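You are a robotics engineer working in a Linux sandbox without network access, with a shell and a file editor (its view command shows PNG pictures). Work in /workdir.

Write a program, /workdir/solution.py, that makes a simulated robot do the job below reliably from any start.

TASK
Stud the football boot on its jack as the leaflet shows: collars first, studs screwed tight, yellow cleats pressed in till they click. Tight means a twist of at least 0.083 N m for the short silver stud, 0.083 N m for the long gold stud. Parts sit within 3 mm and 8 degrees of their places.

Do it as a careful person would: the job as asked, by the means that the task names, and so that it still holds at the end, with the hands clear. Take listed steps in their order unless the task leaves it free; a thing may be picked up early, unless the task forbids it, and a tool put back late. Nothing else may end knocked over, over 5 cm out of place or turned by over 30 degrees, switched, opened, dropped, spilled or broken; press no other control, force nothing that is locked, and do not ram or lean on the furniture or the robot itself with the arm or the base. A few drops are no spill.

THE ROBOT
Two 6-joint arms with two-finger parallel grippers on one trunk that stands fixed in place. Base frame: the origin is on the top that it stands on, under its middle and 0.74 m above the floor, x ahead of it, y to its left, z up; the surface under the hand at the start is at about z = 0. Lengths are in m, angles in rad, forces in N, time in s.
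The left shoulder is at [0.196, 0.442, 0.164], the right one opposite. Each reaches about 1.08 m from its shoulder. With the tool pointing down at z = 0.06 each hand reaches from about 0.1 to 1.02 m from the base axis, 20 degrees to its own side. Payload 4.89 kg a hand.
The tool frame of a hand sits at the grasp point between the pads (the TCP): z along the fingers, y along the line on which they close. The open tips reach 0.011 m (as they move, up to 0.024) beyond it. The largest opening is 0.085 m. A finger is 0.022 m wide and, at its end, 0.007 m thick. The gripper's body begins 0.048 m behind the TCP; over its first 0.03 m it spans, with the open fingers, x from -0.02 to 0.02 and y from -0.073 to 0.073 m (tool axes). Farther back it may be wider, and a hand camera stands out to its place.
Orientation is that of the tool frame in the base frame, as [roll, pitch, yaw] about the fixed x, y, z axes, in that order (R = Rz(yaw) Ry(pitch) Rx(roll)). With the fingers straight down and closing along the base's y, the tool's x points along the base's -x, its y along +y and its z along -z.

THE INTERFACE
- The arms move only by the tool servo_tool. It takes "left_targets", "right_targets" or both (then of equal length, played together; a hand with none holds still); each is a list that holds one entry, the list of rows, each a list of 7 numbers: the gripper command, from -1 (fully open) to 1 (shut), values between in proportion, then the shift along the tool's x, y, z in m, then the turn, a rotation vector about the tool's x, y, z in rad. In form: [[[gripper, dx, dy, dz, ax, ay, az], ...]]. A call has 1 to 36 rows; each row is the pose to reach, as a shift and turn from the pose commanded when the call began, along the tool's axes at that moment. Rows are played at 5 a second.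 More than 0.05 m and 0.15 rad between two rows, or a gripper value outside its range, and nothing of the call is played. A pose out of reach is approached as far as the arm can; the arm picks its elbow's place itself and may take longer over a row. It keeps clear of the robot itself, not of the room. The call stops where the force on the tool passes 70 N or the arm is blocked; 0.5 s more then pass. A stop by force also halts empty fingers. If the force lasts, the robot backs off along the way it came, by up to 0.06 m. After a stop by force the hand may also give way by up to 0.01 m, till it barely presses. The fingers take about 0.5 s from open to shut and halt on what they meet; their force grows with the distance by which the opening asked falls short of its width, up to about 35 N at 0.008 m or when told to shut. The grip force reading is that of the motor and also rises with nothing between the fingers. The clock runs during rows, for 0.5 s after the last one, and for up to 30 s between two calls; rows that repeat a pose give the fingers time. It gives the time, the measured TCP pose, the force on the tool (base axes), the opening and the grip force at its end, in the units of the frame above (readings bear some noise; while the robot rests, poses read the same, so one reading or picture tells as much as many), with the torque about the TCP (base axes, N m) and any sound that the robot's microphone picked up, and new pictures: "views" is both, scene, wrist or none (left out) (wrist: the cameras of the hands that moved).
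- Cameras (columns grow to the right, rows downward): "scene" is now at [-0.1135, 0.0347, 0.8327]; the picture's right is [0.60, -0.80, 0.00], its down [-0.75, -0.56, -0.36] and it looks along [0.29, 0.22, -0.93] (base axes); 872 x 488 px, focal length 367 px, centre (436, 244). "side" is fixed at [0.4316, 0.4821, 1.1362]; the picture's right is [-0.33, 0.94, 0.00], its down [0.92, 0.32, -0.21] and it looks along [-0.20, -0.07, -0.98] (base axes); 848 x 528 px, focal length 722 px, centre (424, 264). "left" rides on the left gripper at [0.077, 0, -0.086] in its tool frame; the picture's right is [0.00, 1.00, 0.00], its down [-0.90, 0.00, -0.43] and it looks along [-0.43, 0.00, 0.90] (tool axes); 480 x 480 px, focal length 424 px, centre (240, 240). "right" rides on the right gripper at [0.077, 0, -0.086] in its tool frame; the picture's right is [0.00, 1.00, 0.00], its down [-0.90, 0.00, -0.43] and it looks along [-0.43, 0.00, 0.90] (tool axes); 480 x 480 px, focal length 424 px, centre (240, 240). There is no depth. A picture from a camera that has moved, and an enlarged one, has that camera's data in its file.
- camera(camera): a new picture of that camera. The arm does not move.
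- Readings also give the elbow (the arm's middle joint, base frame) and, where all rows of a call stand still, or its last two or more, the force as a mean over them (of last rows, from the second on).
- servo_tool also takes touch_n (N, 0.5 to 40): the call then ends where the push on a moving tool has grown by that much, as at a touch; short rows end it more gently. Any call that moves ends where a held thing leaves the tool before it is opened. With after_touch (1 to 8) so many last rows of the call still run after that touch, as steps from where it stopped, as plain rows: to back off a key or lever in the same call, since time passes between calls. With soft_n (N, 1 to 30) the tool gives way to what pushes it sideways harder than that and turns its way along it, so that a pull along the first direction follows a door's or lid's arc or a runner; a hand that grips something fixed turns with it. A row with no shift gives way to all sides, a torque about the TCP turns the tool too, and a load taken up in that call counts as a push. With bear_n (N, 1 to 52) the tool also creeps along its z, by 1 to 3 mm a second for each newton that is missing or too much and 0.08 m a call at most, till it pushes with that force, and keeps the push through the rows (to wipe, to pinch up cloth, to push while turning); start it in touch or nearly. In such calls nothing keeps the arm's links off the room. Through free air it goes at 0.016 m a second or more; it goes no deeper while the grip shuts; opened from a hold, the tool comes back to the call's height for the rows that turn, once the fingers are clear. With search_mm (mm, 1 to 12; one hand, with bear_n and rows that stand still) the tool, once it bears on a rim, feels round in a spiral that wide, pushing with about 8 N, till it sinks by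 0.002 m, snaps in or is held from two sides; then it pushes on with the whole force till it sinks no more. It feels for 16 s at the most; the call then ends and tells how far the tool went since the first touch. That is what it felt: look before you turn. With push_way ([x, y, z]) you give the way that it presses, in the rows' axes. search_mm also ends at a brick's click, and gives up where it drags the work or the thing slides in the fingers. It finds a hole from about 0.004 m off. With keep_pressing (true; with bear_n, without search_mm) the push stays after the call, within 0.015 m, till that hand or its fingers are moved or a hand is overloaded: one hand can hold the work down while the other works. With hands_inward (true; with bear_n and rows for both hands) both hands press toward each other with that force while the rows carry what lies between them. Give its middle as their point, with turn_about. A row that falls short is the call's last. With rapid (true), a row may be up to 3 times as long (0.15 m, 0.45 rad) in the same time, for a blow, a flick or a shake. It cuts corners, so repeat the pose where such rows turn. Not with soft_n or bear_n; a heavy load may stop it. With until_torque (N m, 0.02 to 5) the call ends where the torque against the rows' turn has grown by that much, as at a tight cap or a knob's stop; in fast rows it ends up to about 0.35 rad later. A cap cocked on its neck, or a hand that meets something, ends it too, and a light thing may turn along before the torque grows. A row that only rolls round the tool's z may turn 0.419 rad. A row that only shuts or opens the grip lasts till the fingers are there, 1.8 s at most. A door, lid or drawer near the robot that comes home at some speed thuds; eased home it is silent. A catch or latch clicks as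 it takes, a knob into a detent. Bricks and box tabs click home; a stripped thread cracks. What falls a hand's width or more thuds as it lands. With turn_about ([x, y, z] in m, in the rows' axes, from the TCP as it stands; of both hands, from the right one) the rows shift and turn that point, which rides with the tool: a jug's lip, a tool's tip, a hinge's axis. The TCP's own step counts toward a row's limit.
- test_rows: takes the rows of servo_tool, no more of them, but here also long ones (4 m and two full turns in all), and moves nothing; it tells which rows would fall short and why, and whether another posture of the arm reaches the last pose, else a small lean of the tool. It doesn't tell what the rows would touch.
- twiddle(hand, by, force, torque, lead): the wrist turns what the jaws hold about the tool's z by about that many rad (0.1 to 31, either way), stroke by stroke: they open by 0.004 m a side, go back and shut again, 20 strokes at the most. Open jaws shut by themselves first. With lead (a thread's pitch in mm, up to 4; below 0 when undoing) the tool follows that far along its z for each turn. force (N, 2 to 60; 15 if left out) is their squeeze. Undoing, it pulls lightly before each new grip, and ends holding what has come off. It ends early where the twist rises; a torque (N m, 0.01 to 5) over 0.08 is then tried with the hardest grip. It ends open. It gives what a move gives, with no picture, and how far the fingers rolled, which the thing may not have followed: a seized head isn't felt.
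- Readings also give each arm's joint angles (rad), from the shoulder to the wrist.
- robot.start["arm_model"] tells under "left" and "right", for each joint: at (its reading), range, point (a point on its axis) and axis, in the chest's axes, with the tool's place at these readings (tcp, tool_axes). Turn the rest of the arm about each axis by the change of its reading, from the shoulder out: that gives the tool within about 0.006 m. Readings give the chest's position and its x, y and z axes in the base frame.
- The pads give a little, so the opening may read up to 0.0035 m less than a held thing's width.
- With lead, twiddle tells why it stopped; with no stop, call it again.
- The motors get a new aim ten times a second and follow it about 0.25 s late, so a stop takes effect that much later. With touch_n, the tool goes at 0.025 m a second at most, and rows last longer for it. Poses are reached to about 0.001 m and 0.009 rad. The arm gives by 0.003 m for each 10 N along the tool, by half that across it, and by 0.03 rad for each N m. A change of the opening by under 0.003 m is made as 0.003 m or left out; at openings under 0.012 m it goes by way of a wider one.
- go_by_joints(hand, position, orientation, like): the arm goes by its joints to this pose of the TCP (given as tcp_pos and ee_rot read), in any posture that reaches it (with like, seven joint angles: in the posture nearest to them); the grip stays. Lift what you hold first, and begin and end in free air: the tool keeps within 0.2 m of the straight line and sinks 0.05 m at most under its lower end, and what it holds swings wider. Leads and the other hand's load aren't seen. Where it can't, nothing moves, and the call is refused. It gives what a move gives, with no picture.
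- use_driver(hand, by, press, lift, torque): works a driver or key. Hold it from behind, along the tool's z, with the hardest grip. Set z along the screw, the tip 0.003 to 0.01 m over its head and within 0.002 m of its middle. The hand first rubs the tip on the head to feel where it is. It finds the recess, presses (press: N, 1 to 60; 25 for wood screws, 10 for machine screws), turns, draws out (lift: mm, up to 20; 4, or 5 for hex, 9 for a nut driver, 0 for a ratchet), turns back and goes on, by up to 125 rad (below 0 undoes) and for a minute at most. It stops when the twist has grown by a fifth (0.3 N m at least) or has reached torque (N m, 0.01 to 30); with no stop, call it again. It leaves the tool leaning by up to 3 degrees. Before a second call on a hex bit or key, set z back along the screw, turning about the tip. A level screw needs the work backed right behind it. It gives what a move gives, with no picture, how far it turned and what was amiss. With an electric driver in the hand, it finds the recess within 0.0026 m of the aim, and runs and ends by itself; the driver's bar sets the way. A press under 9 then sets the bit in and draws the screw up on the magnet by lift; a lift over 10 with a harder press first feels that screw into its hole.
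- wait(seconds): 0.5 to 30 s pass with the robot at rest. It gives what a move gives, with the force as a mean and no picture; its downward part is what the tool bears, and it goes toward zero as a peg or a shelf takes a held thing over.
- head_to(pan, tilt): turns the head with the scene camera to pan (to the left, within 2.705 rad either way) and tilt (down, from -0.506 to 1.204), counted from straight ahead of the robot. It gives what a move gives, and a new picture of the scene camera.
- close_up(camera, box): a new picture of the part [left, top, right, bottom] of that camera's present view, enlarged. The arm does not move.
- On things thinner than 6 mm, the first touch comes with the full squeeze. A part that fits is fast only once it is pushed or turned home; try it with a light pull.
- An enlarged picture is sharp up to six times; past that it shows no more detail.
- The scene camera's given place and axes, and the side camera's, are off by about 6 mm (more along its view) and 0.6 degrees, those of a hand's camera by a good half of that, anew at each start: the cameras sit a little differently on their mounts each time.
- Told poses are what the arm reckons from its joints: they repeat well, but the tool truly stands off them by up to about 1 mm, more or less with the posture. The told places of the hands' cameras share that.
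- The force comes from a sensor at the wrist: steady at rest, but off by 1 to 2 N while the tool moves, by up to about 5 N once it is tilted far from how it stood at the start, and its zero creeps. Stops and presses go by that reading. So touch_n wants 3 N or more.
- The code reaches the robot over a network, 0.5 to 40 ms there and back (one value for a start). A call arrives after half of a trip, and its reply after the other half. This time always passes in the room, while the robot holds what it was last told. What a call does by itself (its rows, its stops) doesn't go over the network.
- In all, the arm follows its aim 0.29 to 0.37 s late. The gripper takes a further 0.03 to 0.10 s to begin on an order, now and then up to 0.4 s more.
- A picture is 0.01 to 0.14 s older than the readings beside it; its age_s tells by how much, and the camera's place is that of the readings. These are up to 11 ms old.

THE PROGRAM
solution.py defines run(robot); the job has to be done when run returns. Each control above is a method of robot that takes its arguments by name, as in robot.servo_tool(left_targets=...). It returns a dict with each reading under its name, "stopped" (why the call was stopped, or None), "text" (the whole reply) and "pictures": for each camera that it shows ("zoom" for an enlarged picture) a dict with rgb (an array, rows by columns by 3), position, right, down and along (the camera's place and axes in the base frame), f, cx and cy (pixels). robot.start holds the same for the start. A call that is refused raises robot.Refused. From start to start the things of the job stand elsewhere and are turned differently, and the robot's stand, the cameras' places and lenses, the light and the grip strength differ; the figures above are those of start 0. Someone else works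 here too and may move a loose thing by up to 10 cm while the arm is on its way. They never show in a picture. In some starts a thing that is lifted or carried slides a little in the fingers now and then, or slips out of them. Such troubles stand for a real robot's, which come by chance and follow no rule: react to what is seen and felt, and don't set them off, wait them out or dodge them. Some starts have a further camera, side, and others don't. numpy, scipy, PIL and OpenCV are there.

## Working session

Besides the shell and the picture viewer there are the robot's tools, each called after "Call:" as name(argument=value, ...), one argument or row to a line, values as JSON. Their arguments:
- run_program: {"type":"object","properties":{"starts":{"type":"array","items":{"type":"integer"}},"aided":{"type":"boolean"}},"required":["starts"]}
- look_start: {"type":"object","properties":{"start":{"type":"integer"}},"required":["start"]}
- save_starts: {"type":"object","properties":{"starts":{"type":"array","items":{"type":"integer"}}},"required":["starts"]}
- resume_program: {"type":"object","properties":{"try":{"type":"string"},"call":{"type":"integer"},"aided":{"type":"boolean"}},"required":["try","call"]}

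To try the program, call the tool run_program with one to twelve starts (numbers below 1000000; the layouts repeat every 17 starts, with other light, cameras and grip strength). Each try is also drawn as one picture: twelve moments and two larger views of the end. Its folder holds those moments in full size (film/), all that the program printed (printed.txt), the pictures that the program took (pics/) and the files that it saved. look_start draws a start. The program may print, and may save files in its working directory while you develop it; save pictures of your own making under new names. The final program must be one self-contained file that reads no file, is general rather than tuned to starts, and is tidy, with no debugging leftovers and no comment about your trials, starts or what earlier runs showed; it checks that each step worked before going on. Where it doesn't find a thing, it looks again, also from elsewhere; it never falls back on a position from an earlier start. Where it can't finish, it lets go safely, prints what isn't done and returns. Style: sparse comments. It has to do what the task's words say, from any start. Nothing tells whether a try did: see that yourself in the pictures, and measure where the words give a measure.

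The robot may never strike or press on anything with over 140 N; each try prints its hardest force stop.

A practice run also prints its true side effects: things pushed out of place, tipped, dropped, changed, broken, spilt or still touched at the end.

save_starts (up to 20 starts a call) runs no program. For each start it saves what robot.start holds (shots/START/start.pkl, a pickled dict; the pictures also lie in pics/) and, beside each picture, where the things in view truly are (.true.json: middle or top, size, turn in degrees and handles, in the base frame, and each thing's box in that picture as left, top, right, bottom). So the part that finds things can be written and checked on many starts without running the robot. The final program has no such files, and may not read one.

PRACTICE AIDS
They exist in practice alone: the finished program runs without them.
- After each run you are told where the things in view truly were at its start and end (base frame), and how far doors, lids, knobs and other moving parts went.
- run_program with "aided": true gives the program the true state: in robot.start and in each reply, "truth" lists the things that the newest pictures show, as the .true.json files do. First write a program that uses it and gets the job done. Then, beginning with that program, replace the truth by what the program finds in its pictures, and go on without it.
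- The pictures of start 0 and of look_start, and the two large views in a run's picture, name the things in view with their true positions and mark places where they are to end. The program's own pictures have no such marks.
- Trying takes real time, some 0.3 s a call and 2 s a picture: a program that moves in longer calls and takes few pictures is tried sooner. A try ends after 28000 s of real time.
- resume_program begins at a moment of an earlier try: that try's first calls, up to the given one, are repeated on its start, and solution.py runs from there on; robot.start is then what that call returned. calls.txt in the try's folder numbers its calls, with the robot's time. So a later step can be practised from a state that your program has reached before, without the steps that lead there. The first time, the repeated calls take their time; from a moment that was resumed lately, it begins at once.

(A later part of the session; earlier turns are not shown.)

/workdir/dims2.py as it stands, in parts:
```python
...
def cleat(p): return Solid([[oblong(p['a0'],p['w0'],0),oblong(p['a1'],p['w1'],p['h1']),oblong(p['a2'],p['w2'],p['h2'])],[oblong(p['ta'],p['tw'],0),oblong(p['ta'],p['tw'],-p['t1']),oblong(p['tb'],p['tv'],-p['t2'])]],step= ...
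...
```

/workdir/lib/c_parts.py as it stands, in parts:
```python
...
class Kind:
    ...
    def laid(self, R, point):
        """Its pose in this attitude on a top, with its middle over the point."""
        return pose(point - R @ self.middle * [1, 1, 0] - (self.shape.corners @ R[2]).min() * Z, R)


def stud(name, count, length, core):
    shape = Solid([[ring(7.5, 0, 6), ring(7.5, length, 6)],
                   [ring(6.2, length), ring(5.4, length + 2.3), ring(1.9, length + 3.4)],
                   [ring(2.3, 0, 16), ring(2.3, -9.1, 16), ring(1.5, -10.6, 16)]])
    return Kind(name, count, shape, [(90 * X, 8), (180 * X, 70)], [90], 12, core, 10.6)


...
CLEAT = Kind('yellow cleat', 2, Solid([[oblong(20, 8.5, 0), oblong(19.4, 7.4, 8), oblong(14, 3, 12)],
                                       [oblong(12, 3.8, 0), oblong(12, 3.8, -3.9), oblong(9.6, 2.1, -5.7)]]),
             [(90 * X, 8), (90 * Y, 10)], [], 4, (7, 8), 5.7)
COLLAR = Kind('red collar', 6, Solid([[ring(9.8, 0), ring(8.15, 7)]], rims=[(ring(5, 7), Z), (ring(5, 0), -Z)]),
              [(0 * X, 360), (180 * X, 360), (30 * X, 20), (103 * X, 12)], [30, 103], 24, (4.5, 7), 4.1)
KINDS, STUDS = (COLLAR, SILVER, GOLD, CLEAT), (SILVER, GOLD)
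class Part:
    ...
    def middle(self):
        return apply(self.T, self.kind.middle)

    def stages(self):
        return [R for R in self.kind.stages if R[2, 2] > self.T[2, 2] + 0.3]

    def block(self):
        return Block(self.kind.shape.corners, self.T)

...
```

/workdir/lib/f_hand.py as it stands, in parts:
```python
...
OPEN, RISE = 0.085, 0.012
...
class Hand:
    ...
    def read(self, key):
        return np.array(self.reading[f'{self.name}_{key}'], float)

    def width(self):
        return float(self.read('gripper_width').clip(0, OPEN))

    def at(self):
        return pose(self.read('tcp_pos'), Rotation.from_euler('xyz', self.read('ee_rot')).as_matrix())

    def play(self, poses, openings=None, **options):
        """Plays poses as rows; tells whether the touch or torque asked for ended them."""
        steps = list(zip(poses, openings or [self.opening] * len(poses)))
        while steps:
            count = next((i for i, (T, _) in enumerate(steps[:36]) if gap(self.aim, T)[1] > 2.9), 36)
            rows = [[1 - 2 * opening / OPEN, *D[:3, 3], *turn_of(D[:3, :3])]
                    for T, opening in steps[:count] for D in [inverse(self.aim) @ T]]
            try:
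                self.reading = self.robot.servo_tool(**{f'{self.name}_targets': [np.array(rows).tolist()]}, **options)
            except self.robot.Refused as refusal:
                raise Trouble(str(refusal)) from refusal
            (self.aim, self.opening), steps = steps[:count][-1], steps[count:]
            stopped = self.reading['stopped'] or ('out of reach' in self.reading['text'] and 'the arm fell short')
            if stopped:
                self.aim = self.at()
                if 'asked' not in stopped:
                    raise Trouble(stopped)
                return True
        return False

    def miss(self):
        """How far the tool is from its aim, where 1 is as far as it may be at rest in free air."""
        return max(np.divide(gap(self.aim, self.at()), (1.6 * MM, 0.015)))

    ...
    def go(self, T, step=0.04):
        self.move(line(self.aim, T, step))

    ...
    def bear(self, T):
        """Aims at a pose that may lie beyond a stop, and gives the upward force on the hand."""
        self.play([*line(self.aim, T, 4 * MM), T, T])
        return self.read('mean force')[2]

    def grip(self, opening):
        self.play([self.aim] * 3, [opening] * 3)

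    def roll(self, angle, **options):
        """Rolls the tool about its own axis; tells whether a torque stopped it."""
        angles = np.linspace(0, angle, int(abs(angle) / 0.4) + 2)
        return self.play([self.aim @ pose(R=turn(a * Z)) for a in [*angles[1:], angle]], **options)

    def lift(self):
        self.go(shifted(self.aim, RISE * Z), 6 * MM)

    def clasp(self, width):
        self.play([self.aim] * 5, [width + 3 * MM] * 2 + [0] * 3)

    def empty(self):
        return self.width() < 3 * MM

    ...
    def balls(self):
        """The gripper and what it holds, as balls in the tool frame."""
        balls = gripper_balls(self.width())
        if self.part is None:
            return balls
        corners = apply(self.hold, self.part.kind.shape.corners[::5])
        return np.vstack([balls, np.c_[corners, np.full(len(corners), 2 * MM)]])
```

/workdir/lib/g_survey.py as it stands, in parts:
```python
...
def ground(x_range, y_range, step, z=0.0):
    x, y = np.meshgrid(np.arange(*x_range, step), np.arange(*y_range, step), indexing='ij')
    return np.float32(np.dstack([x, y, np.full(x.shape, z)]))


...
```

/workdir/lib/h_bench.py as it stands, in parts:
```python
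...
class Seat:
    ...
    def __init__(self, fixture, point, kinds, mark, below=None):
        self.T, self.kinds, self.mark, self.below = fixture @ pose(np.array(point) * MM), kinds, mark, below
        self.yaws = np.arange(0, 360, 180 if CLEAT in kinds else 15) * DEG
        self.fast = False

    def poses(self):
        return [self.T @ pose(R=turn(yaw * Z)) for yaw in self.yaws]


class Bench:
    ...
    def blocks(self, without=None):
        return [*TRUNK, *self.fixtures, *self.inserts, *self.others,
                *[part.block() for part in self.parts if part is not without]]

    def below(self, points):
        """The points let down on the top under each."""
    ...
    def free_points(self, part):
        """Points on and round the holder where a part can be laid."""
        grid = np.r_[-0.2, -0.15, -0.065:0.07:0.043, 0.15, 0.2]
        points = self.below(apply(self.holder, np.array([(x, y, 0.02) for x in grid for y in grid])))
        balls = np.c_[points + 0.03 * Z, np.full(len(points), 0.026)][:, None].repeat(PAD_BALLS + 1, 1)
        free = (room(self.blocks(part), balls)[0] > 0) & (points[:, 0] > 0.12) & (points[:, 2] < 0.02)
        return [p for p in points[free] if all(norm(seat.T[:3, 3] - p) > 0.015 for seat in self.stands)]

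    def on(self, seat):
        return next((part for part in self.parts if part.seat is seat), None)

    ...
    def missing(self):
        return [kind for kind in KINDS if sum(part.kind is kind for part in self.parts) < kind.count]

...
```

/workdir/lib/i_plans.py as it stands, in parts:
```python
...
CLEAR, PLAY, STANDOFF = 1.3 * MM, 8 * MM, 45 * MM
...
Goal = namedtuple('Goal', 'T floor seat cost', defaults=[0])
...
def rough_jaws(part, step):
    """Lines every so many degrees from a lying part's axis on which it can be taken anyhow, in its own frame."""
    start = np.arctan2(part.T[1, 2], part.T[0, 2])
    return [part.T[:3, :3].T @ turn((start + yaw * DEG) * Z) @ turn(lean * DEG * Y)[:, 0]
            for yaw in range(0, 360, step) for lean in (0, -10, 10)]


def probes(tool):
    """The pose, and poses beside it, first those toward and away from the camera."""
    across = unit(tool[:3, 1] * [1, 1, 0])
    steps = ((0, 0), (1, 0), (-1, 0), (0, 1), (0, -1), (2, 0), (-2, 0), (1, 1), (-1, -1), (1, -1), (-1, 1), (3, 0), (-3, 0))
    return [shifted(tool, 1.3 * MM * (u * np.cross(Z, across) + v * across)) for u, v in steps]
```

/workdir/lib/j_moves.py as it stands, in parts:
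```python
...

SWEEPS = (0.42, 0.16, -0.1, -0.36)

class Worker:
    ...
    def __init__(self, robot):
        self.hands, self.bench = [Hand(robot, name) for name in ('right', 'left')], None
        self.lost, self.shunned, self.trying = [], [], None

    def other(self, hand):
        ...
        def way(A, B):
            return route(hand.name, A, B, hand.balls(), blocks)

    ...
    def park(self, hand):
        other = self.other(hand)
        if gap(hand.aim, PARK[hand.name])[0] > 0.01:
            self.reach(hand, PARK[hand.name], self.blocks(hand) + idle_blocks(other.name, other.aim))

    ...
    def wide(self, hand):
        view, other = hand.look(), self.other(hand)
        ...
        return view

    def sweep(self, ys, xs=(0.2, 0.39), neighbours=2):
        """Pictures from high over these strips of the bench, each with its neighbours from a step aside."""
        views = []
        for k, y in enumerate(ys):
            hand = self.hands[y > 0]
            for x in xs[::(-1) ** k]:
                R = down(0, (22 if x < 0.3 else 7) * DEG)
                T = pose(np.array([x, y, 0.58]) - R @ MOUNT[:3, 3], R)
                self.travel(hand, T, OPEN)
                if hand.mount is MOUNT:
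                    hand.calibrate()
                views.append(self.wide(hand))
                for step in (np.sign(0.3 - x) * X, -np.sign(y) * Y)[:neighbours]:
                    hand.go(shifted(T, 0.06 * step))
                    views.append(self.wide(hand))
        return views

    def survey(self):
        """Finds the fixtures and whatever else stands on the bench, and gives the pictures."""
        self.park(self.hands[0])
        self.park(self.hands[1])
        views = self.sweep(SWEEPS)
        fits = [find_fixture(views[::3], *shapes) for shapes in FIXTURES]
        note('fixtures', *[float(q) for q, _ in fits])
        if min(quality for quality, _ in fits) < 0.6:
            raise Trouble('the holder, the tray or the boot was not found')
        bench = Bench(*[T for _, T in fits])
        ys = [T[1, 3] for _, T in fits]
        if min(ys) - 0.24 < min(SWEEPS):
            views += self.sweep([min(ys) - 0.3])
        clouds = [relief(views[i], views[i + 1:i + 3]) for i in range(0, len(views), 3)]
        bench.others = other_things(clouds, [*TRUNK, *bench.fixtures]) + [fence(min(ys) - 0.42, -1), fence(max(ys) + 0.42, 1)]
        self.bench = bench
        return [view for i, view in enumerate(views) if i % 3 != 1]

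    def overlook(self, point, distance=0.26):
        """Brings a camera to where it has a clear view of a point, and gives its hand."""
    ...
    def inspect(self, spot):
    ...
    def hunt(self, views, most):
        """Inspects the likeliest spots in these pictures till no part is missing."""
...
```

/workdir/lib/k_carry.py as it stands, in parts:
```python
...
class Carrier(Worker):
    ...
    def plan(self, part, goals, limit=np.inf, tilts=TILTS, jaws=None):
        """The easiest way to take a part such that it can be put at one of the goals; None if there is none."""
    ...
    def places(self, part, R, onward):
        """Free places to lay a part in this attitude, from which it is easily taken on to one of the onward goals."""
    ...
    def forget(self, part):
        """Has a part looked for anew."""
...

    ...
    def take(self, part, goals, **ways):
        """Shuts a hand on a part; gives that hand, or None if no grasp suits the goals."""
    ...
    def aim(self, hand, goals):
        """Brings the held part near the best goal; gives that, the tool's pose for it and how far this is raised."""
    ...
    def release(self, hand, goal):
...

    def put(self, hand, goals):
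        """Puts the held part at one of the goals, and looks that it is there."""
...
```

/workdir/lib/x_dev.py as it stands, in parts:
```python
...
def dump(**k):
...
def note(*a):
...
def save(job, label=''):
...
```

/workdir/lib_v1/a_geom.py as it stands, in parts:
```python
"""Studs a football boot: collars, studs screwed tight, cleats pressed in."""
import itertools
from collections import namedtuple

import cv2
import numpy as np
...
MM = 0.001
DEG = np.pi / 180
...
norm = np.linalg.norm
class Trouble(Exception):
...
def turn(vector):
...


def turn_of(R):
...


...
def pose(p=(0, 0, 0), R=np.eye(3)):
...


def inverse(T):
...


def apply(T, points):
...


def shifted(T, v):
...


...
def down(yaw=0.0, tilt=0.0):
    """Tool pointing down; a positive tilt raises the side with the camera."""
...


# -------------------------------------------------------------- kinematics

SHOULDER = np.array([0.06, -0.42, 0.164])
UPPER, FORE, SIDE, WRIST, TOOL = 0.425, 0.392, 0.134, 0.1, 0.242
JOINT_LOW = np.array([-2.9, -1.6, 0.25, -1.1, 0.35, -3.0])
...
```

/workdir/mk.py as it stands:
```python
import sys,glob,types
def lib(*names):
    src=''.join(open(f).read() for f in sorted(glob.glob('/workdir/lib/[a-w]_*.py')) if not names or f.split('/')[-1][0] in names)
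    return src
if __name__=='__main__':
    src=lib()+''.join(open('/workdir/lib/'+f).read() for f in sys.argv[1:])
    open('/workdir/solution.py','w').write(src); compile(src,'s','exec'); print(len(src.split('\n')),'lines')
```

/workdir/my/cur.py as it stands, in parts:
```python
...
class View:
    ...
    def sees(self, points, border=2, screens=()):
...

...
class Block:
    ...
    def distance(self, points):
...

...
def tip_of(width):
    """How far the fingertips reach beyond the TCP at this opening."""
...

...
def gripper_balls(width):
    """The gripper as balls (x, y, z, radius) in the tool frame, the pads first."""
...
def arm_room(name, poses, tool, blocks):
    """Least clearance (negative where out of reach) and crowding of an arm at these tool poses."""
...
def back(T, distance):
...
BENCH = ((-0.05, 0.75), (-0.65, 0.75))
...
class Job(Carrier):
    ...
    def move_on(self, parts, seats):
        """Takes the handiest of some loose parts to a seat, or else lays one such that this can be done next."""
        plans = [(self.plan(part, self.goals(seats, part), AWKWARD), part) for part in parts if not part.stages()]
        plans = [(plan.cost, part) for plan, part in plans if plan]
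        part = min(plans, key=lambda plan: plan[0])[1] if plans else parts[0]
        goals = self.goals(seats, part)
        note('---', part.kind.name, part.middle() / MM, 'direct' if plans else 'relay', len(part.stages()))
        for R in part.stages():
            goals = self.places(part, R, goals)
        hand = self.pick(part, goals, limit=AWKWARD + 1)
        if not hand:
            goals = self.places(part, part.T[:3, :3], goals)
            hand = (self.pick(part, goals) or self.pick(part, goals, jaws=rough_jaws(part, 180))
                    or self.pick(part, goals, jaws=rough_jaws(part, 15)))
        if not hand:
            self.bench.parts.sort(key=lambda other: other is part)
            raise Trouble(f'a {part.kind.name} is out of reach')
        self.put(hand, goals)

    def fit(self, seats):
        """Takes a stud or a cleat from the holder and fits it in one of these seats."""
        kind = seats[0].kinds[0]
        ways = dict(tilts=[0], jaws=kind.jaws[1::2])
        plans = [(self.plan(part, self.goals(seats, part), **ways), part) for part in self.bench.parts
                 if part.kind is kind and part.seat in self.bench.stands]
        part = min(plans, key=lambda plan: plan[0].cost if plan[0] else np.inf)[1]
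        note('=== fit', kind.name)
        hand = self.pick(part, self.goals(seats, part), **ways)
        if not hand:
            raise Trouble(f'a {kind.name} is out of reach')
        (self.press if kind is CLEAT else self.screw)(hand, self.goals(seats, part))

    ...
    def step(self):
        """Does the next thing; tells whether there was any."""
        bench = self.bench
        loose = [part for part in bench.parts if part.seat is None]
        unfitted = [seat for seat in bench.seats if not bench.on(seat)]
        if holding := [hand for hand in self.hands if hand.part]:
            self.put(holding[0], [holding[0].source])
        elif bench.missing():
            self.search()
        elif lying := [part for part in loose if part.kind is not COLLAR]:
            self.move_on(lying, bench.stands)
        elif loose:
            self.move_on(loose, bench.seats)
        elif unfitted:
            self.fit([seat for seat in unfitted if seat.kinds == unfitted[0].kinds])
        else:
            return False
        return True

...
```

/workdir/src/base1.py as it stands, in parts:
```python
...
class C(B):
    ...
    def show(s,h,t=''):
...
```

```bash
cd /workdir; python3 - <<'E'
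import re
p='lib/f_hand.py'; s=open(p).read()
s=s.replace("""                if 'asked' not in stopped:
                    raise Trouble(stopped)
                return True
        return False
""","""                if 'asked' not in stopped:
                    raise Trouble(stopped)
            if self.part and self.empty():
                raise Trouble('a part slipped out')
            if stopped:
                return True
        return False
""")
s=s.replace("""    def grip(self, opening):
""","""    def push(self, force, level):
        \"\"\"Goes down in small steps till the upward force is this much or the aim is at this level.\"\"\"
        while self.aim[2, 3] > level and self.read('mean force')[2] < force and not self.clicked():
            self.bear(shifted(self.aim, -1.7 * MM * Z))

    def clicked(self):
        return any(sound in str(self.reading.get('heard')) for sound in ('snap', 'click'))

    def tug(self):
        \"\"\"Whether what the fingers hold resists a light pull.\"\"\"
        rest = shifted(self.aim, (self.at() - self.aim)[2, 3] * Z)
        pulled = self.bear(shifted(rest, 3.5 * MM * Z))
        return self.bear(rest) - pulled > 4

    def twist(self):
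        \"\"\"The torque about the vertical at rest, as a mean of some readings.\"\"\"
        readings = []
        for _ in range(3):
            self.play([self.aim])
            readings.append(self.read('ft_torque')[2])
        return np.mean(readings)

    def grip(self, opening):
""")
open(p,'w').write(s)
p='lib/a_geom.py'; s=open(p).read()
s=s.replace("""

# -------------------------------------------------------------- kinematics
""","""

def upright(T):
    \"\"\"The nearest attitude with the tool straight down.\"\"\"
    return turn(np.cross(T[:3, 2], -Z)) @ T[:3, :3]


def rolled(T, angles):
    return [T @ pose(R=turn(angle * Z)) for angle in angles]


# -------------------------------------------------------------- kinematics
""")
s=s.replace("import itertools\nfrom collections import namedtuple\n","import itertools\nfrom collections import namedtuple\nfrom contextlib import suppress\n")
open(p,'w').write(s)
p='lib/f_hand.py'; s=open(p).read()
s=s.replace("return self.play([self.aim @ pose(R=turn(a * Z)) for a in [*angles[1:], angle]], **options)","return self.play(rolled(self.aim, [*angles[1:], angle]), **options)")
open(p,'w').write(s)
p='lib/h_bench.py'; s=open(p).read()
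s=s.replace("        self.fast = False\n","        self.fast, self.turned = False, 0.0\n")
s=s.replace("return [self.T @ pose(R=turn(yaw * Z)) for yaw in self.yaws]","return rolled(self.T, self.yaws)")
open(p,'w').write(s)
E
cat > lib/l_fit.py <<'E'


# --------------------------------------------------------------- fastening

TIGHT = 0.083
FLAT, ACROSS, CORNERS = 60 * DEG, 13 * MM, 15 * MM
THREAD_TURN = 37


class Spanner:
    """A hand that holds a stud by its flats and turns it stroke by stroke."""

    def __init__(self, hand, goal, blocks):
        self.hand, self.seat, self.width = hand, goal.seat, hand.width()
        self.tool = pose(goal.T[:3, 3] + (tip_of(ACROSS) + 2.3 * MM) * Z, upright(hand.aim))
        rolls = np.arange(-360, 361, 5) * DEG
        stuck = rolls[arm_room(hand.name, rolled(self.tool, rolls), gripper_balls(0.02), blocks)[0] < MM]
        self.low, self.high = stuck[stuck < 0].max() + 10 * DEG, stuck[stuck > 0].min() - 10 * DEG
        if self.high - self.low < FLAT + 0.7:
            raise Trouble('no room to turn a stud')
        self.angle, self.flats, self.planes = 0.0, 0.0, []
        self.stroke(0)

    def stroke(self, angle, **options):
        """Rolls forward, and notes how far the stud followed and the plane that its axis lies in."""
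        stopped = self.hand.roll(angle, **options)
        T = self.hand.at()
        self.angle += (turn_of(self.tool[:3, :3].T @ T[:3, :3])[2] - self.angle + 0.3) % (2 * np.pi) - 0.3
        lag = FLAT / 2 - np.arccos(np.clip(self.hand.width() - self.width + ACROSS, ACROSS, CORNERS) / CORNERS)
        self.seat.turned += self.angle - lag - self.flats
        self.flats = self.angle - lag
        self.planes.append([*T[:2, 1], T[:2, 1] @ (T - self.tool)[:2, 3]])
        return stopped

    def back_round(self):
        """Opens, and goes back to the first flats in reach, centred on the stud."""
        planes = np.vstack([self.planes[-4:], 0.2 * X, 0.2 * Y])
        axis = shifted(self.tool, [*np.linalg.lstsq(planes[:, :2], planes[:, 2], rcond=None)[0], 0])
        self.flats = self.low + (self.flats - self.low) % FLAT
        self.hand.grip(CORNERS + 4.5 * MM)
        self.hand.roll(self.flats - self.angle)
        self.hand.go(rolled(axis, [self.flats])[0])
        self.angle = self.flats

    def run_down(self):
        """One long stroke; tells whether the twist rose."""
        self.back_round()
        self.hand.clasp(ACROSS)
        self.planes.append([*self.hand.at()[:2, 1], self.hand.at()[:2, 1] @ (self.hand.at() - self.tool)[:2, 3]])
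        return self.stroke(self.high - self.angle, until_torque=0.06)

    def tighten(self):
        """Turns slowly till the pads ride up the corners; gives the most twist that the stud stood at rest."""
        self.back_round()
        zero, most = self.hand.twist(), 0.0
        self.hand.clasp(ACROSS)
        for _ in range(min(9, int((self.high - self.angle) / 0.1))):
            self.stroke(0.1)
            most = max(most, self.hand.twist() - zero)
            note('  tight', int(most * 1000), self.hand.width() / MM, self.seat.turned)
            if most > 1.6 * TIGHT or self.angle - self.flats > 0.1:
                break
        return most


class Fitter(Carrier):
    def start_stud(self, hand, goals):
        """Sets the held stud in an insert and turns it till the thread has taken; gives its goal."""
        rolls, grasp = np.arange(-0.3, 2.3, 0.25), inverse(hand.hold)
        tools = [T for goal in goals for T in rolled(shifted(goal.T, 3 * MM * Z) @ grasp, rolls)]
        free = arm_room(hand.name, tools, gripper_balls(0.02), self.blocks(hand))[0].reshape(len(goals), -1).min(1)
        goal, tool, _ = self.aim(hand, [goal._replace(cost=5 * (clear < MM)) for goal, clear in zip(goals, free)])
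        tip = -hand.part.kind.depth * Z
        for T in probes(pose(apply(goal.T, tip) - upright(tool) @ apply(hand.hold, tip), upright(tool))):
            hand.go(shifted(T, RISE * Z), 0.02)
            idle = hand.bear(hand.aim)
            for _ in range(2):
                hand.push(idle + 3.5, T[2, 3])
                note('  set', (hand.at() - T)[:3, 3] / MM, hand.read('mean force')[2] - idle)
                hand.roll(0.6)
                hand.bear(hand.aim)
            if hand.tug():
                goal.seat.turned = 1.2
                return goal
        raise Trouble('a stud does not take the thread')

    def screw(self, hand, goal):
        """Screws a stud whose thread has taken down tight."""
        part, hand.part = hand.part, None
        part.T, part.seat = goal.T, goal.seat
        spanner, twists = Spanner(hand, goal, self.blocks(hand, part)), []
        for _ in range(40):
            if twists or spanner.run_down():
                twist = spanner.tighten()
                twists += [twist] * int(twist > 0.6 * TIGHT)
            if len(twists) > 2 or max(twists, default=0) > 1.3 * TIGHT or goal.seat.turned > 1.5 * THREAD_TURN:
                break
        note('screwed', np.array(twists) * 1000, goal.seat.turned, spanner.low / DEG, spanner.high / DEG)
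        hand.grip(CORNERS + 4.5 * MM)
        hand.go(back(hand.aim, STANDOFF), 0.015)
        if max(twists, default=0) < 1.05 * TIGHT or goal.seat.turned < 0.85 * THREAD_TURN:
            raise Trouble('a stud does not go down tight')
        goal.seat.fast = True

    def press(self, hand, cleat):
        """Pushes a cleat that stands in its slot home with the shut fingertips."""
        top = pose(apply(cleat.T, (cleat.kind.shape.corners[:, 2].max() + tip_of(0)) * Z), upright(hand.aim))
        hand.grip(0)
        hand.go(shifted(top, 5 * MM * Z), 0.02)
        hand.push(hand.bear(hand.aim) + 50, top[2, 3] - 0.025)
        cleat.seat.fast = hand.clicked()
        note('pressed', cleat.seat.fast, (hand.at() - top)[:3, 3] / MM, hand.read('mean force'))
        hand.go(back(top, STANDOFF), 0.015)
        if not cleat.seat.fast:
            raise Trouble('a cleat does not click')

    def fit(self, seats):
        """Fastens a stud or a cleat in one of these seats: one that stands there, or else one from the holder."""
        kind = seats[0].kinds[0]
        begun = [part for part in self.bench.parts if part.seat in seats]
        ways = dict(tilts=[0], jaws=kind.jaws[1::2])
        plans = [(self.plan(part, self.goals(seats, part), **ways), part)
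                 for part in begun or self.bench.parts if part.kind is kind and not part.seat.fast]
        part = min(plans, key=lambda plan: plan[0].cost if plan[0] else np.inf)[1]
        note('=== fit', kind.name, bool(begun))
        goals = self.goals(seats, part)
        hand = self.take(part, goals, **ways)
        if not hand:
            self.forget(part)
            raise Trouble(f'a {kind.name} is out of reach')
        if not (begun and hand.tug()):
            hand.lift()
            if kind is CLEAT:
                self.press(hand, self.put(hand, goals))
            else:
                self.screw(hand, self.start_stud(hand, goals))
        elif kind is CLEAT:
            self.release(hand, hand.source).seat.fast = True
        else:
            self.screw(hand, hand.source._replace(T=hand.source.seat.T, floor=None))
        self.trying = None
E
cat > lib/m_job.py <<'E'


# ----------------------------------------------------------------- the job

AWKWARD, PATIENCE = 8, 30


class Job(Fitter):
    def look_round(self, point):
        """Looks for a part where it was last, and then round there."""
        spot, known = self.bench.below(point) + 6 * MM * Z, len(self.bench.parts)
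        self.inspect(spot)
        if len(self.bench.parts) == known:
            self.hunt([self.wide(self.overlook(spot, 0.36))], 5)

    def search(self):
        """Looks over the bench again from other places, and then into what these didn't show."""
        bench, (x, y) = self.bench, self.chance.uniform(-0.05, 0.03, 2)
        ys = [T[1, 3] for T in (bench.holder, bench.tray)]
        views = self.sweep(np.linspace(max(ys) + 0.07, min(ys) - 0.1, 4) + y, (0.22 + x, 0.39 + x), 0)
        self.hunt(views, 16)
        hidden = bench.below(ground(*BENCH, 0.02, 0.02).reshape(-1, 3).astype(float)) + 6 * MM * Z
        hidden = hidden[(np.min([block.distance(hidden) for block in bench.blocks()], 0) > 4 * MM)
                        & (norm(hidden - bench.boot[:3, 3], axis=1) < 0.4)]
        for _ in range(8):
            for view in views:
                hidden = hidden[~view.sees(hidden, 10, bench.blocks())]
            if not (len(hidden) and bench.missing()):
                break
            with suppress(Trouble):
                views = [self.wide(self.overlook(self.chance.choice(hidden), 0.3))]
                self.hunt(views, 3)
        if bench.missing():
            self.troubles += 5
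            raise Trouble(f'a {bench.missing()[0].name} was not found')

    def move_on(self, parts, seats):
        """Takes the handiest of some loose parts to a seat, or else lays one such that this can be done next."""
        plans = [(self.plan(part, self.goals(seats, part), AWKWARD), part) for part in parts if not part.stages()]
        plans = [(plan.cost, part) for plan, part in plans if plan]
        part = min(plans, key=lambda plan: plan[0])[1] if plans else parts[0]
        goals = self.goals(seats, part)
        note('---', part.kind.name, part.middle() / MM, 'direct' if plans else 'relay', len(part.stages()))
        for R in part.stages():
            goals = self.places(part, R, goals)
        hand = self.take(part, goals, limit=AWKWARD + 1)
        if not hand:
            goals = self.places(part, part.T[:3, :3], goals) or self.anywhere(part, part.T[:3, :3])
            hand = (self.take(part, goals) or self.take(part, goals, jaws=rough_jaws(part, 180))
                    or self.take(part, goals, jaws=rough_jaws(part, 15)))
        if not hand:
            self.forget(part)
            raise Trouble(f'a {part.kind.name} is out of reach')
        hand.lift()
        self.put(hand, goals)

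    def anywhere(self, part, R, cost=0):
        return [Goal(part.kind.laid(turn(yaw * DEG * Z) @ R, point), point[2], None, cost)
                for point in self.bench.free_points(part) for yaw in range(0, 360, 45)]

    def set_down(self, hand):
        """Puts the held part back where it came from, or else on a free place."""
        source = [hand.source] * (hand.source.seat not in self.bench.seats)
        self.put(hand, source + self.anywhere(hand.part, hand.source.T[:3, :3], 3))

    def step(self):
        """Does the next thing; tells whether there was any."""
        bench = self.bench
        if bench is None:
            self.hunt(self.survey(), 40)
            return True
        loose = [part for part in bench.parts if part.seat is None]
        unfinished = [seat for seat in bench.seats if seat.kinds != (COLLAR,) and not seat.fast]
        if holding := [hand for hand in self.hands if hand.part]:
            self.set_down(holding[0])
        elif self.lost:
            self.look_round(self.lost.pop())
        elif lying := [part for part in loose if part.kind is not COLLAR]:
            self.move_on(lying, bench.stands)
        elif loose:
            self.move_on(loose, bench.seats)
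        elif bench.missing():
            self.search()
        elif unfinished:
            self.fit([seat for seat in unfinished if seat.kinds == unfinished[0].kinds])
        else:
            return False
        return True

    def recover(self):
        """After a trouble: notes what was tried and what was lost, and frees the empty hands."""
        self.troubles += 1
        self.shunned += [self.trying] * (self.trying is not None)
        self.trying = None
        for hand in self.hands:
            if hand.part and hand.empty():
                hand.part.T = hand.at() @ hand.hold
                self.forget(hand.part)
                hand.part = None
            with suppress(Trouble):
                if not (hand.part or hand.empty()) and hand.opening < hand.width() - 2 * MM:
                    hand.grip(hand.width() + PLAY)
                here, behind = arm_room(hand.name, [hand.aim, back(hand.aim, STANDOFF)], hand.balls(), self.blocks(hand))[0]
                if here < 0.015 and behind > max(here, 0) and not hand.part:
                    hand.go(back(hand.aim, STANDOFF), 0.015)

    def clear_away(self):
        """Lets go of what is held, and takes the hands out of the way."""
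        for _, hand in itertools.product(range(3), sorted(self.hands, key=lambda hand: hand.part is None)):
            try:
                if hand.part:
                    self.set_down(hand)
                self.park(hand)
            except Trouble:
                self.recover()

    def undone(self):
        if self.bench is None:
            return ['everything: the holder, the tray or the boot was not found']
        left = [seat.kinds[0] for seat in self.bench.seats
                if not (self.bench.on(seat) if seat.kinds == (COLLAR,) else seat.fast)]
        return [f'{left.count(kind)} of {kind.count} {kind.name}s' for kind in KINDS if kind in left]

    def work(self):
        for _ in range(200):
            save(self)  # DEV
            try:
                if self.troubles >= PATIENCE or not self.step():
                    break
            except Trouble as trouble:
                note('TROUBLE', str(trouble)[:90])
                self.recover()
        self.clear_away()
        undone = self.undone()
        print('Not done: ' + ', '.join(undone) if undone else 'The boot is studded.')


def run(robot):
    Job(robot).work()
E
python3 - <<'E'
p='/workdir/lib/j_moves.py'; s=open(p).read()
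s=s.replace("""        self.lost, self.shunned, self.trying = [], [], None
""","""        self.lost, self.shunned, self.trying, self.troubles = [], [], None, 0
        self.chance = np.random.default_rng(0)
""")
open(p,'w').write(s)
E
cat > lib/x_t1.py <<'E'

import traceback
def run(robot):
    job = Job(robot)
    try:
        job.work()
    except Exception:
        traceback.print_exc()
    print('troubles', job.troubles, 'calls', CALLS[0]); dump()
E
python3 mk.py x_dev.py x_t1.py
```

```text
1892 lines
```

```bash
cd /workdir; python3 - <<'E'
p='/workdir/lib/j_moves.py'; s=open(p).read()
s=s.replace("""        views = self.sweep(SWEEPS)
""","""        views = self.sweep(SWEEPS + self.chance.uniform(-0.06, 0.06) * bool(self.troubles))
""")
s=s.replace("""            raise Trouble('the holder, the tray or the boot was not found')
""","""            self.troubles += 5
            raise Trouble('the holder, the tray or the boot was not found')
""")
s=s.replace("SWEEPS = (0.42, 0.16, -0.1, -0.36)","SWEEPS = np.array([0.42, 0.16, -0.1, -0.36])")
s=s.replace("hand = self.hands[y > 0]","hand = self.hands[int(y > 0)]")
open(p,'w').write(s)
p='/workdir/lib/l_fit.py'; s=open(p).read()
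s=s.replace("self.screw(hand, hand.source._replace(T=hand.source.seat.T, floor=None))","self.screw(hand, hand.source._replace(T=hand.source.seat.T))")
s=s.replace("""        self.flats = self.angle - lag
        self.planes.append([*T[:2, 1], T[:2, 1] @ (T - self.tool)[:2, 3]])
        return stopped
""","""        self.flats = self.angle - lag
        self.note_plane()
        return stopped

    def note_plane(self):
        \"\"\"The stud's axis lies in the plane between the shut pads.\"\"\"
        T = self.hand.at()
        self.planes.append([*T[:2, 1], T[:2, 1] @ (T - self.tool)[:2, 3]])
""")
s=s.replace("""        self.planes.append([*self.hand.at()[:2, 1], self.hand.at()[:2, 1] @ (self.hand.at() - self.tool)[:2, 3]])
""","""        self.note_plane()
""")
s=s.replace("Rolls forward, and notes how far the stud followed and the plane that its axis lies in.","Rolls forward and counts how far the stud followed; tells whether a torque stopped it.")
s=s.replace("        self.stroke(0)\n","        self.note_plane()\n")
s=s.replace("note_plane","mark_plane")
open(p,'w').write(s)
E
python3 mk.py x_dev.py x_t1.py
```

```text
1898 lines
```

Call:
run_program(
  starts=[17,18,19,20,21,22],
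  aided=true,
)

```text
start 17: the program ran to its end; ended at 2016 s after 1168 calls; force stops 0; side effects: none; picture: runs/023_start17/film.png
truly, at the start (base frame, m): red stud collar middle [0.286, 0.404, 0.016], turned -81.0 degrees; red stud collar middle [0.306, 0.453, 0.012], turned -93.0 degrees; red stud collar middle [0.285, 0.49, 0.02], turned -90.0 degrees; red stud collar middle [0.345, 0.39, 0.02], turned -90.0 degrees; red stud collar middle [0.345, 0.44, 0.02], turned -90.0 degrees; red stud collar middle [0.345, 0.49, 0.02], turned -90.0 degrees; short silver stud middle [0.235, 0.091, 0.006], turned 105.0 degrees; short silver stud middle [0.136, -0.002, 0.006], turned -148.0 degrees; short silver stud middle [0.468, -0.047, 0.006], turned 132.0 degrees; short silver stud middle [0.461, 0.07, 0.006], turned -128.0 degrees; long gold stud middle [0.184, -0.067, 0.006], turned 13.0 degrees; long gold stud middle [0.269, 0.183, 0.006], turned -58.0 degrees; yellow cleat middle [0.304, 0.138, 0.004], turned -119.0 degrees; yellow cleat middle [0.418, 0.098, 0.004], turned -178.0 degrees; leaflet middle [0.589, 0.199, 0.133], turned -90.0 degrees
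truly, at the end (base frame, m): red stud collar middle [0.335, 0.124, 0.122], turned 111.0 degrees; red stud collar middle [0.378, 0.124, 0.122], turned 127.0 degrees; red stud collar middle [0.329, 0.174, 0.122], turned -7.0 degrees; red stud collar middle [0.371, 0.284, 0.122], turned -144.0 degrees; red stud collar middle [0.381, 0.174, 0.122], turned -144.0 degrees; red stud collar middle [0.338, 0.284, 0.122], turned -145.0 degrees; short silver stud middle [0.336, 0.124, 0.125], turned 27.0 degrees; short silver stud middle [0.329, 0.174, 0.125], turned -79.0 degrees; short silver stud middle [0.379, 0.124, 0.125], turned 117.0 degrees; short silver stud middle [0.381, 0.174, 0.125], turned -124.0 degrees; long gold stud middle [0.338, 0.284, 0.128], turned 27.0 degrees; long gold stud middle [0.372, 0.284, 0.128], turned 28.0 degrees; yellow cleat middle [0.359, 0.094, 0.121], turned -89.0 degrees; yellow cleat middle [0.356, 0.149, 0.121], turned -89.0 degrees
The boot is studded.
troubles 2 calls 1168

start 18: the program ran to its end; ended at 2191 s after 1364 calls; force stops 0; side effects: none; picture: runs/023_start18/film.png
truly, at the start (base frame, m): red stud collar middle [0.335, 0.44, 0.02], turned -90.0 degrees; red stud collar middle [0.344, 0.475, 0.012], turned -87.0 degrees; red stud collar middle [0.335, 0.54, 0.02], turned -90.0 degrees; red stud collar middle [0.395, 0.44, 0.02], turned -90.0 degrees; red stud collar middle [0.395, 0.49, 0.02], turned -90.0 degrees; red stud collar middle [0.378, 0.538, 0.012], turned -100.0 degrees; short silver stud middle [0.197, 0.023, 0.006], turned 56.0 degrees; short silver stud middle [0.456, -0.128, 0.006], turned -2.0 degrees; short silver stud middle [0.16, -0.037, 0.006], turned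 -94.0 degrees; long gold stud middle [0.272, 0.266, 0.006], turned 172.0 degrees; long gold stud middle [0.209, 0.162, 0.006], turned 48.0 degrees; yellow cleat middle [0.498, 0.207, 0.004], turned -109.0 degrees; yellow cleat middle [0.376, 0.135, 0.004], turned 146.0 degrees; leaflet middle [0.635, 0.234, 0.133], turned -90.0 degrees; small brush wheel middle [0.395, -0.205, 0.017], turned -90.0 degrees
truly, at the end (base frame, m): red stud collar middle [0.378, 0.224, 0.122], turned -37.0 degrees; red stud collar middle [0.428, 0.174, 0.122], turned 73.0 degrees; red stud collar middle [0.431, 0.224, 0.122], turned -32.0 degrees; red stud collar middle [0.422, 0.334, 0.122], turned -140.0 degrees; red stud collar middle [0.388, 0.334, 0.122], turned -95.0 degrees; red stud collar middle [0.386, 0.174, 0.122], turned -89.0 degrees; short silver stud middle [0.386, 0.174, 0.125], turned 165.0 degrees; short silver stud middle [0.379, 0.224, 0.125], turned 42.0 degrees; short silver stud middle [0.429, 0.174, 0.125], turned -60.0 degrees; short silver stud middle [0.431, 0.224, 0.125], turned 165.0 degrees; long gold stud middle [0.388, 0.334, 0.128], turned 24.0 degrees; long gold stud middle [0.422, 0.334, 0.128], turned -156.0 degrees; yellow cleat middle [0.406, 0.199, 0.121], turned 90.0 degrees; yellow cleat middle [0.409, 0.144, 0.121], turned -89.0 degrees
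The boot is studded.
troubles 14 calls 1364

start 19: the program ran to its end; ended at 2094 s after 1272 calls; force stops 0; side effects: none; picture: runs/023_start19/film.png
truly, at the start (base frame, m): red stud collar middle [0.285, 0.44, 0.02], turned -90.0 degrees; red stud collar middle [0.298, 0.496, 0.016], turned -93.0 degrees; red stud collar middle [0.304, 0.542, 0.012], turned -92.0 degrees; red stud collar middle [0.345, 0.44, 0.02], turned -90.0 degrees; red stud collar middle [0.346, 0.489, 0.02], turned -83.0 degrees; red stud collar middle [0.342, 0.525, 0.016], turned -95.0 degrees; short silver stud middle [0.2, 0.079, 0.006], turned 95.0 degrees; short silver stud middle [0.206, 0.228, 0.006], turned -37.0 degrees; short silver stud middle [0.088, 0.008, 0.006], turned 117.0 degrees; short silver stud middle [0.22, 0.015, 0.006], turned 134.0 degrees; long gold stud middle [0.326, 0.132, 0.006], turned 68.0 degrees; long gold stud middle [0.399, -0.113, 0.006], turned -61.0 degrees; yellow cleat middle [0.464, -0.086, 0.004], turned -174.0 degrees; yellow cleat middle [0.415, 0.178, 0.004], turned 32.0 degrees; leaflet middle [0.591, 0.242, 0.133], turned -89.0 degrees; small brush wheel middle [0.345, -0.205, 0.017], turned -90.0 degrees
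truly, at the end (base frame, m): red stud collar middle [0.329, 0.224, 0.122], turned -21.0 degrees; red stud collar middle [0.381, 0.224, 0.122], turned -50.0 degrees; red stud collar middle [0.335, 0.174, 0.122], turned 170.0 degrees; red stud collar middle [0.338, 0.334, 0.122], turned -142.0 degrees; red stud collar middle [0.372, 0.334, 0.122], turned -160.0 degrees; red stud collar middle [0.378, 0.174, 0.122], turned -101.0 degrees; short silver stud middle [0.329, 0.224, 0.125], turned 118.0 degrees; short silver stud middle [0.381, 0.224, 0.125], turned -121.0 degrees; short silver stud middle [0.379, 0.174, 0.125], turned 146.0 degrees; short silver stud middle [0.336, 0.174, 0.125], turned 24.0 degrees; long gold stud middle [0.372, 0.334, 0.128], turned 44.0 degrees; long gold stud middle [0.338, 0.334, 0.128], turned -34.0 degrees; yellow cleat middle [0.359, 0.144, 0.121], turned -90.0 degrees; yellow cleat middle [0.356, 0.199, 0.121], turned -90.0 degrees
The boot is studded.
troubles 1 calls 1272

start 20: the program ran to its end; ended at 2058 s after 1083 calls; force stops 0; side effects: none; picture: runs/023_start20/film.png
truly, at the start (base frame, m): red stud collar middle [0.285, 0.19, 0.02], turned -90.0 degrees; red stud collar middle [0.284, 0.241, 0.02], turned -86.0 degrees; red stud collar middle [0.285, 0.29, 0.02], turned -90.0 degrees; red stud collar middle [0.328, 0.186, 0.012], turned -87.0 degrees; red stud collar middle [0.326, 0.234, 0.012], turned -81.0 degrees; red stud collar middle [0.342, 0.277, 0.016], turned -83.0 degrees; short silver stud middle [0.102, -0.193, 0.006], turned -121.0 degrees; short silver stud middle [0.534, -0.278, 0.006], turned -20.0 degrees; short silver stud middle [0.188, -0.171, 0.006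], turned -130.0 degrees; short silver stud middle [0.23, 0.014, 0.006], turned -121.0 degrees; long gold stud middle [0.347, -0.381, 0.006], turned 13.0 degrees; long gold stud middle [0.273, -0.044, 0.006], turned -86.0 degrees; yellow cleat middle [0.25, -0.135, 0.004], turned -47.0 degrees; yellow cleat middle [0.436, -0.045, 0.004], turned -164.0 degrees; leaflet middle [0.588, 0.019, 0.133], turned -88.0 degrees
truly, at the end (base frame, m): red stud collar middle [0.339, 0.084, 0.122], turned -136.0 degrees; red stud collar middle [0.372, 0.084, 0.122], turned -9.0 degrees; red stud collar middle [0.381, -0.026, 0.122], turned 17.0 degrees; red stud collar middle [0.336, -0.076, 0.122], turned -149.0 degrees; red stud collar middle [0.378, -0.076, 0.122], turned 170.0 degrees; red stud collar middle [0.329, -0.026, 0.122], turned 110.0 degrees; short silver stud middle [0.285, -0.189, 0.016], turned -45.0 degrees; short silver stud middle [0.345, -0.24, 0.016], turned -45.0 degrees; short silver stud middle [0.345, -0.29, 0.016], turned 104.0 degrees; short silver stud middle [0.279, -0.218, 0.027], turned 111.0 degrees; long gold stud middle [0.347, -0.381, 0.006], turned 13.0 degrees; long gold stud middle [0.286, -0.289, 0.019], turned 48.0 degrees; yellow cleat middle [0.404, -0.215, 0.019], turned -91.0 degrees; yellow cleat middle [0.405, -0.265, 0.019], turned -91.0 degrees
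Not done: 4 of 4 short silver studs, 2 of 2 long gold studs, 2 of 2 yellow cleats
troubles 31 calls 1083

start 21: the program ran to its end; ended at 2087 s after 1273 calls; force stops 0; side effects: none; picture: runs/023_start21/film.png
truly, at the start (base frame, m): red stud collar middle [0.335, 0.24, 0.02], turned -90.0 degrees; red stud collar middle [0.336, 0.289, 0.02], turned -86.0 degrees; red stud collar middle [0.351, 0.34, 0.015], turned -85.0 degrees; red stud collar middle [0.373, 0.247, 0.012], turned -107.0 degrees; red stud collar middle [0.395, 0.29, 0.02], turned -90.0 degrees; red stud collar middle [0.395, 0.34, 0.02], turned -90.0 degrees; short silver stud middle [0.256, -0.211, 0.006], turned 65.0 degrees; short silver stud middle [0.243, 0.053, 0.006], turned -64.0 degrees; short silver stud middle [0.308, -0.043, 0.006], turned -49.0 degrees; short silver stud middle [0.551, -0.177, 0.006], turned -169.0 degrees; long gold stud middle [0.19, 0.082, 0.006], turned 112.0 degrees; long gold stud middle [0.53, -0.227, 0.006], turned -8.0 degrees; yellow cleat middle [0.584, -0.267, 0.004], turned -77.0 degrees; yellow cleat middle [0.471, -0.033, 0.004], turned 162.0 degrees; leaflet middle [0.619, 0.067, 0.133], turned -91.0 degrees; small brush wheel middle [0.395, -0.405, 0.017], turned -90.0 degrees
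truly, at the end (base frame, m): red stud collar middle [0.38, 0.024, 0.122], turned -2.0 degrees; red stud collar middle [0.431, 0.024, 0.122], turned 179.0 degrees; red stud collar middle [0.386, -0.026, 0.122], turned -175.0 degrees; red stud collar middle [0.429, -0.026, 0.122], turned -94.0 degrees; red stud collar middle [0.388, 0.134, 0.122], turned -111.0 degrees; red stud collar middle [0.422, 0.134, 0.122], turned -96.0 degrees; short silver stud middle [0.428, -0.026, 0.125], turned 146.0 degrees; short silver stud middle [0.385, -0.026, 0.125], turned 180.0 degrees; short silver stud middle [0.379, 0.024, 0.125], turned -157.0 degrees; short silver stud middle [0.431, 0.024, 0.125], turned -67.0 degrees; long gold stud middle [0.422, 0.134, 0.128], turned 111.0 degrees; long gold stud middle [0.388, 0.134, 0.128], turned 97.0 degrees; yellow cleat middle [0.409, -0.056, 0.121], turned -90.0 degrees; yellow cleat middle [0.406, -0.001, 0.121], turned -90.0 degrees
The boot is studded.
troubles 5 calls 1273

start 22: the program ran to its end; ended at 2061 s after 1251 calls; force stops 0; side effects: none; picture: runs/023_start22/film.png
truly, at the start (base frame, m): red stud collar middle [0.299, 0.492, 0.016], turned -88.0 degrees; red stud collar middle [0.306, 0.536, 0.012], turned -99.0 degrees; red stud collar middle [0.281, 0.576, 0.016], turned -84.0 degrees; red stud collar middle [0.345, 0.49, 0.02], turned -90.0 degrees; red stud collar middle [0.345, 0.54, 0.02], turned -90.0 degrees; red stud collar middle [0.345, 0.59, 0.02], turned -90.0 degrees; short silver stud middle [0.233, 0.265, 0.006], turned -7.0 degrees; short silver stud middle [0.464, -0.033, 0.006], turned -120.0 degrees; short silver stud middle [0.51, 0.062, 0.006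], turned -178.0 degrees; short silver stud middle [0.443, 0.187, 0.006], turned -139.0 degrees; long gold stud middle [0.113, 0.045, 0.006], turned -173.0 degrees; long gold stud middle [0.409, 0.235, 0.006], turned -12.0 degrees; yellow cleat middle [0.397, 0.186, 0.004], turned 17.0 degrees; yellow cleat middle [0.455, 0.299, 0.004], turned 95.0 degrees; small brush wheel middle [0.345, -0.155, 0.017], turned -90.0 degrees; leaflet middle [0.593, 0.31, 0.133], turned -90.0 degrees
truly, at the end (base frame, m): red stud collar middle [0.329, 0.274, 0.122], turned -25.0 degrees; red stud collar middle [0.336, 0.224, 0.122], turned -179.0 degrees; red stud collar middle [0.379, 0.224, 0.122], turned -90.0 degrees; red stud collar middle [0.381, 0.274, 0.122], turned -71.0 degrees; red stud collar middle [0.372, 0.384, 0.122], turned -100.0 degrees; red stud collar middle [0.338, 0.384, 0.122], turned -169.0 degrees; short silver stud middle [0.381, 0.274, 0.125], turned 21.0 degrees; short silver stud middle [0.329, 0.274, 0.125], turned -77.0 degrees; short silver stud middle [0.336, 0.224, 0.125], turned 177.0 degrees; short silver stud middle [0.379, 0.224, 0.125], turned -1.0 degrees; long gold stud middle [0.338, 0.384, 0.128], turned 28.0 degrees; long gold stud middle [0.372, 0.384, 0.128], turned 85.0 degrees; yellow cleat middle [0.359, 0.194, 0.121], turned -89.0 degrees; yellow cleat middle [0.356, 0.249, 0.121], turned -89.0 degrees
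The boot is studded.
troubles 2 calls 1251
```

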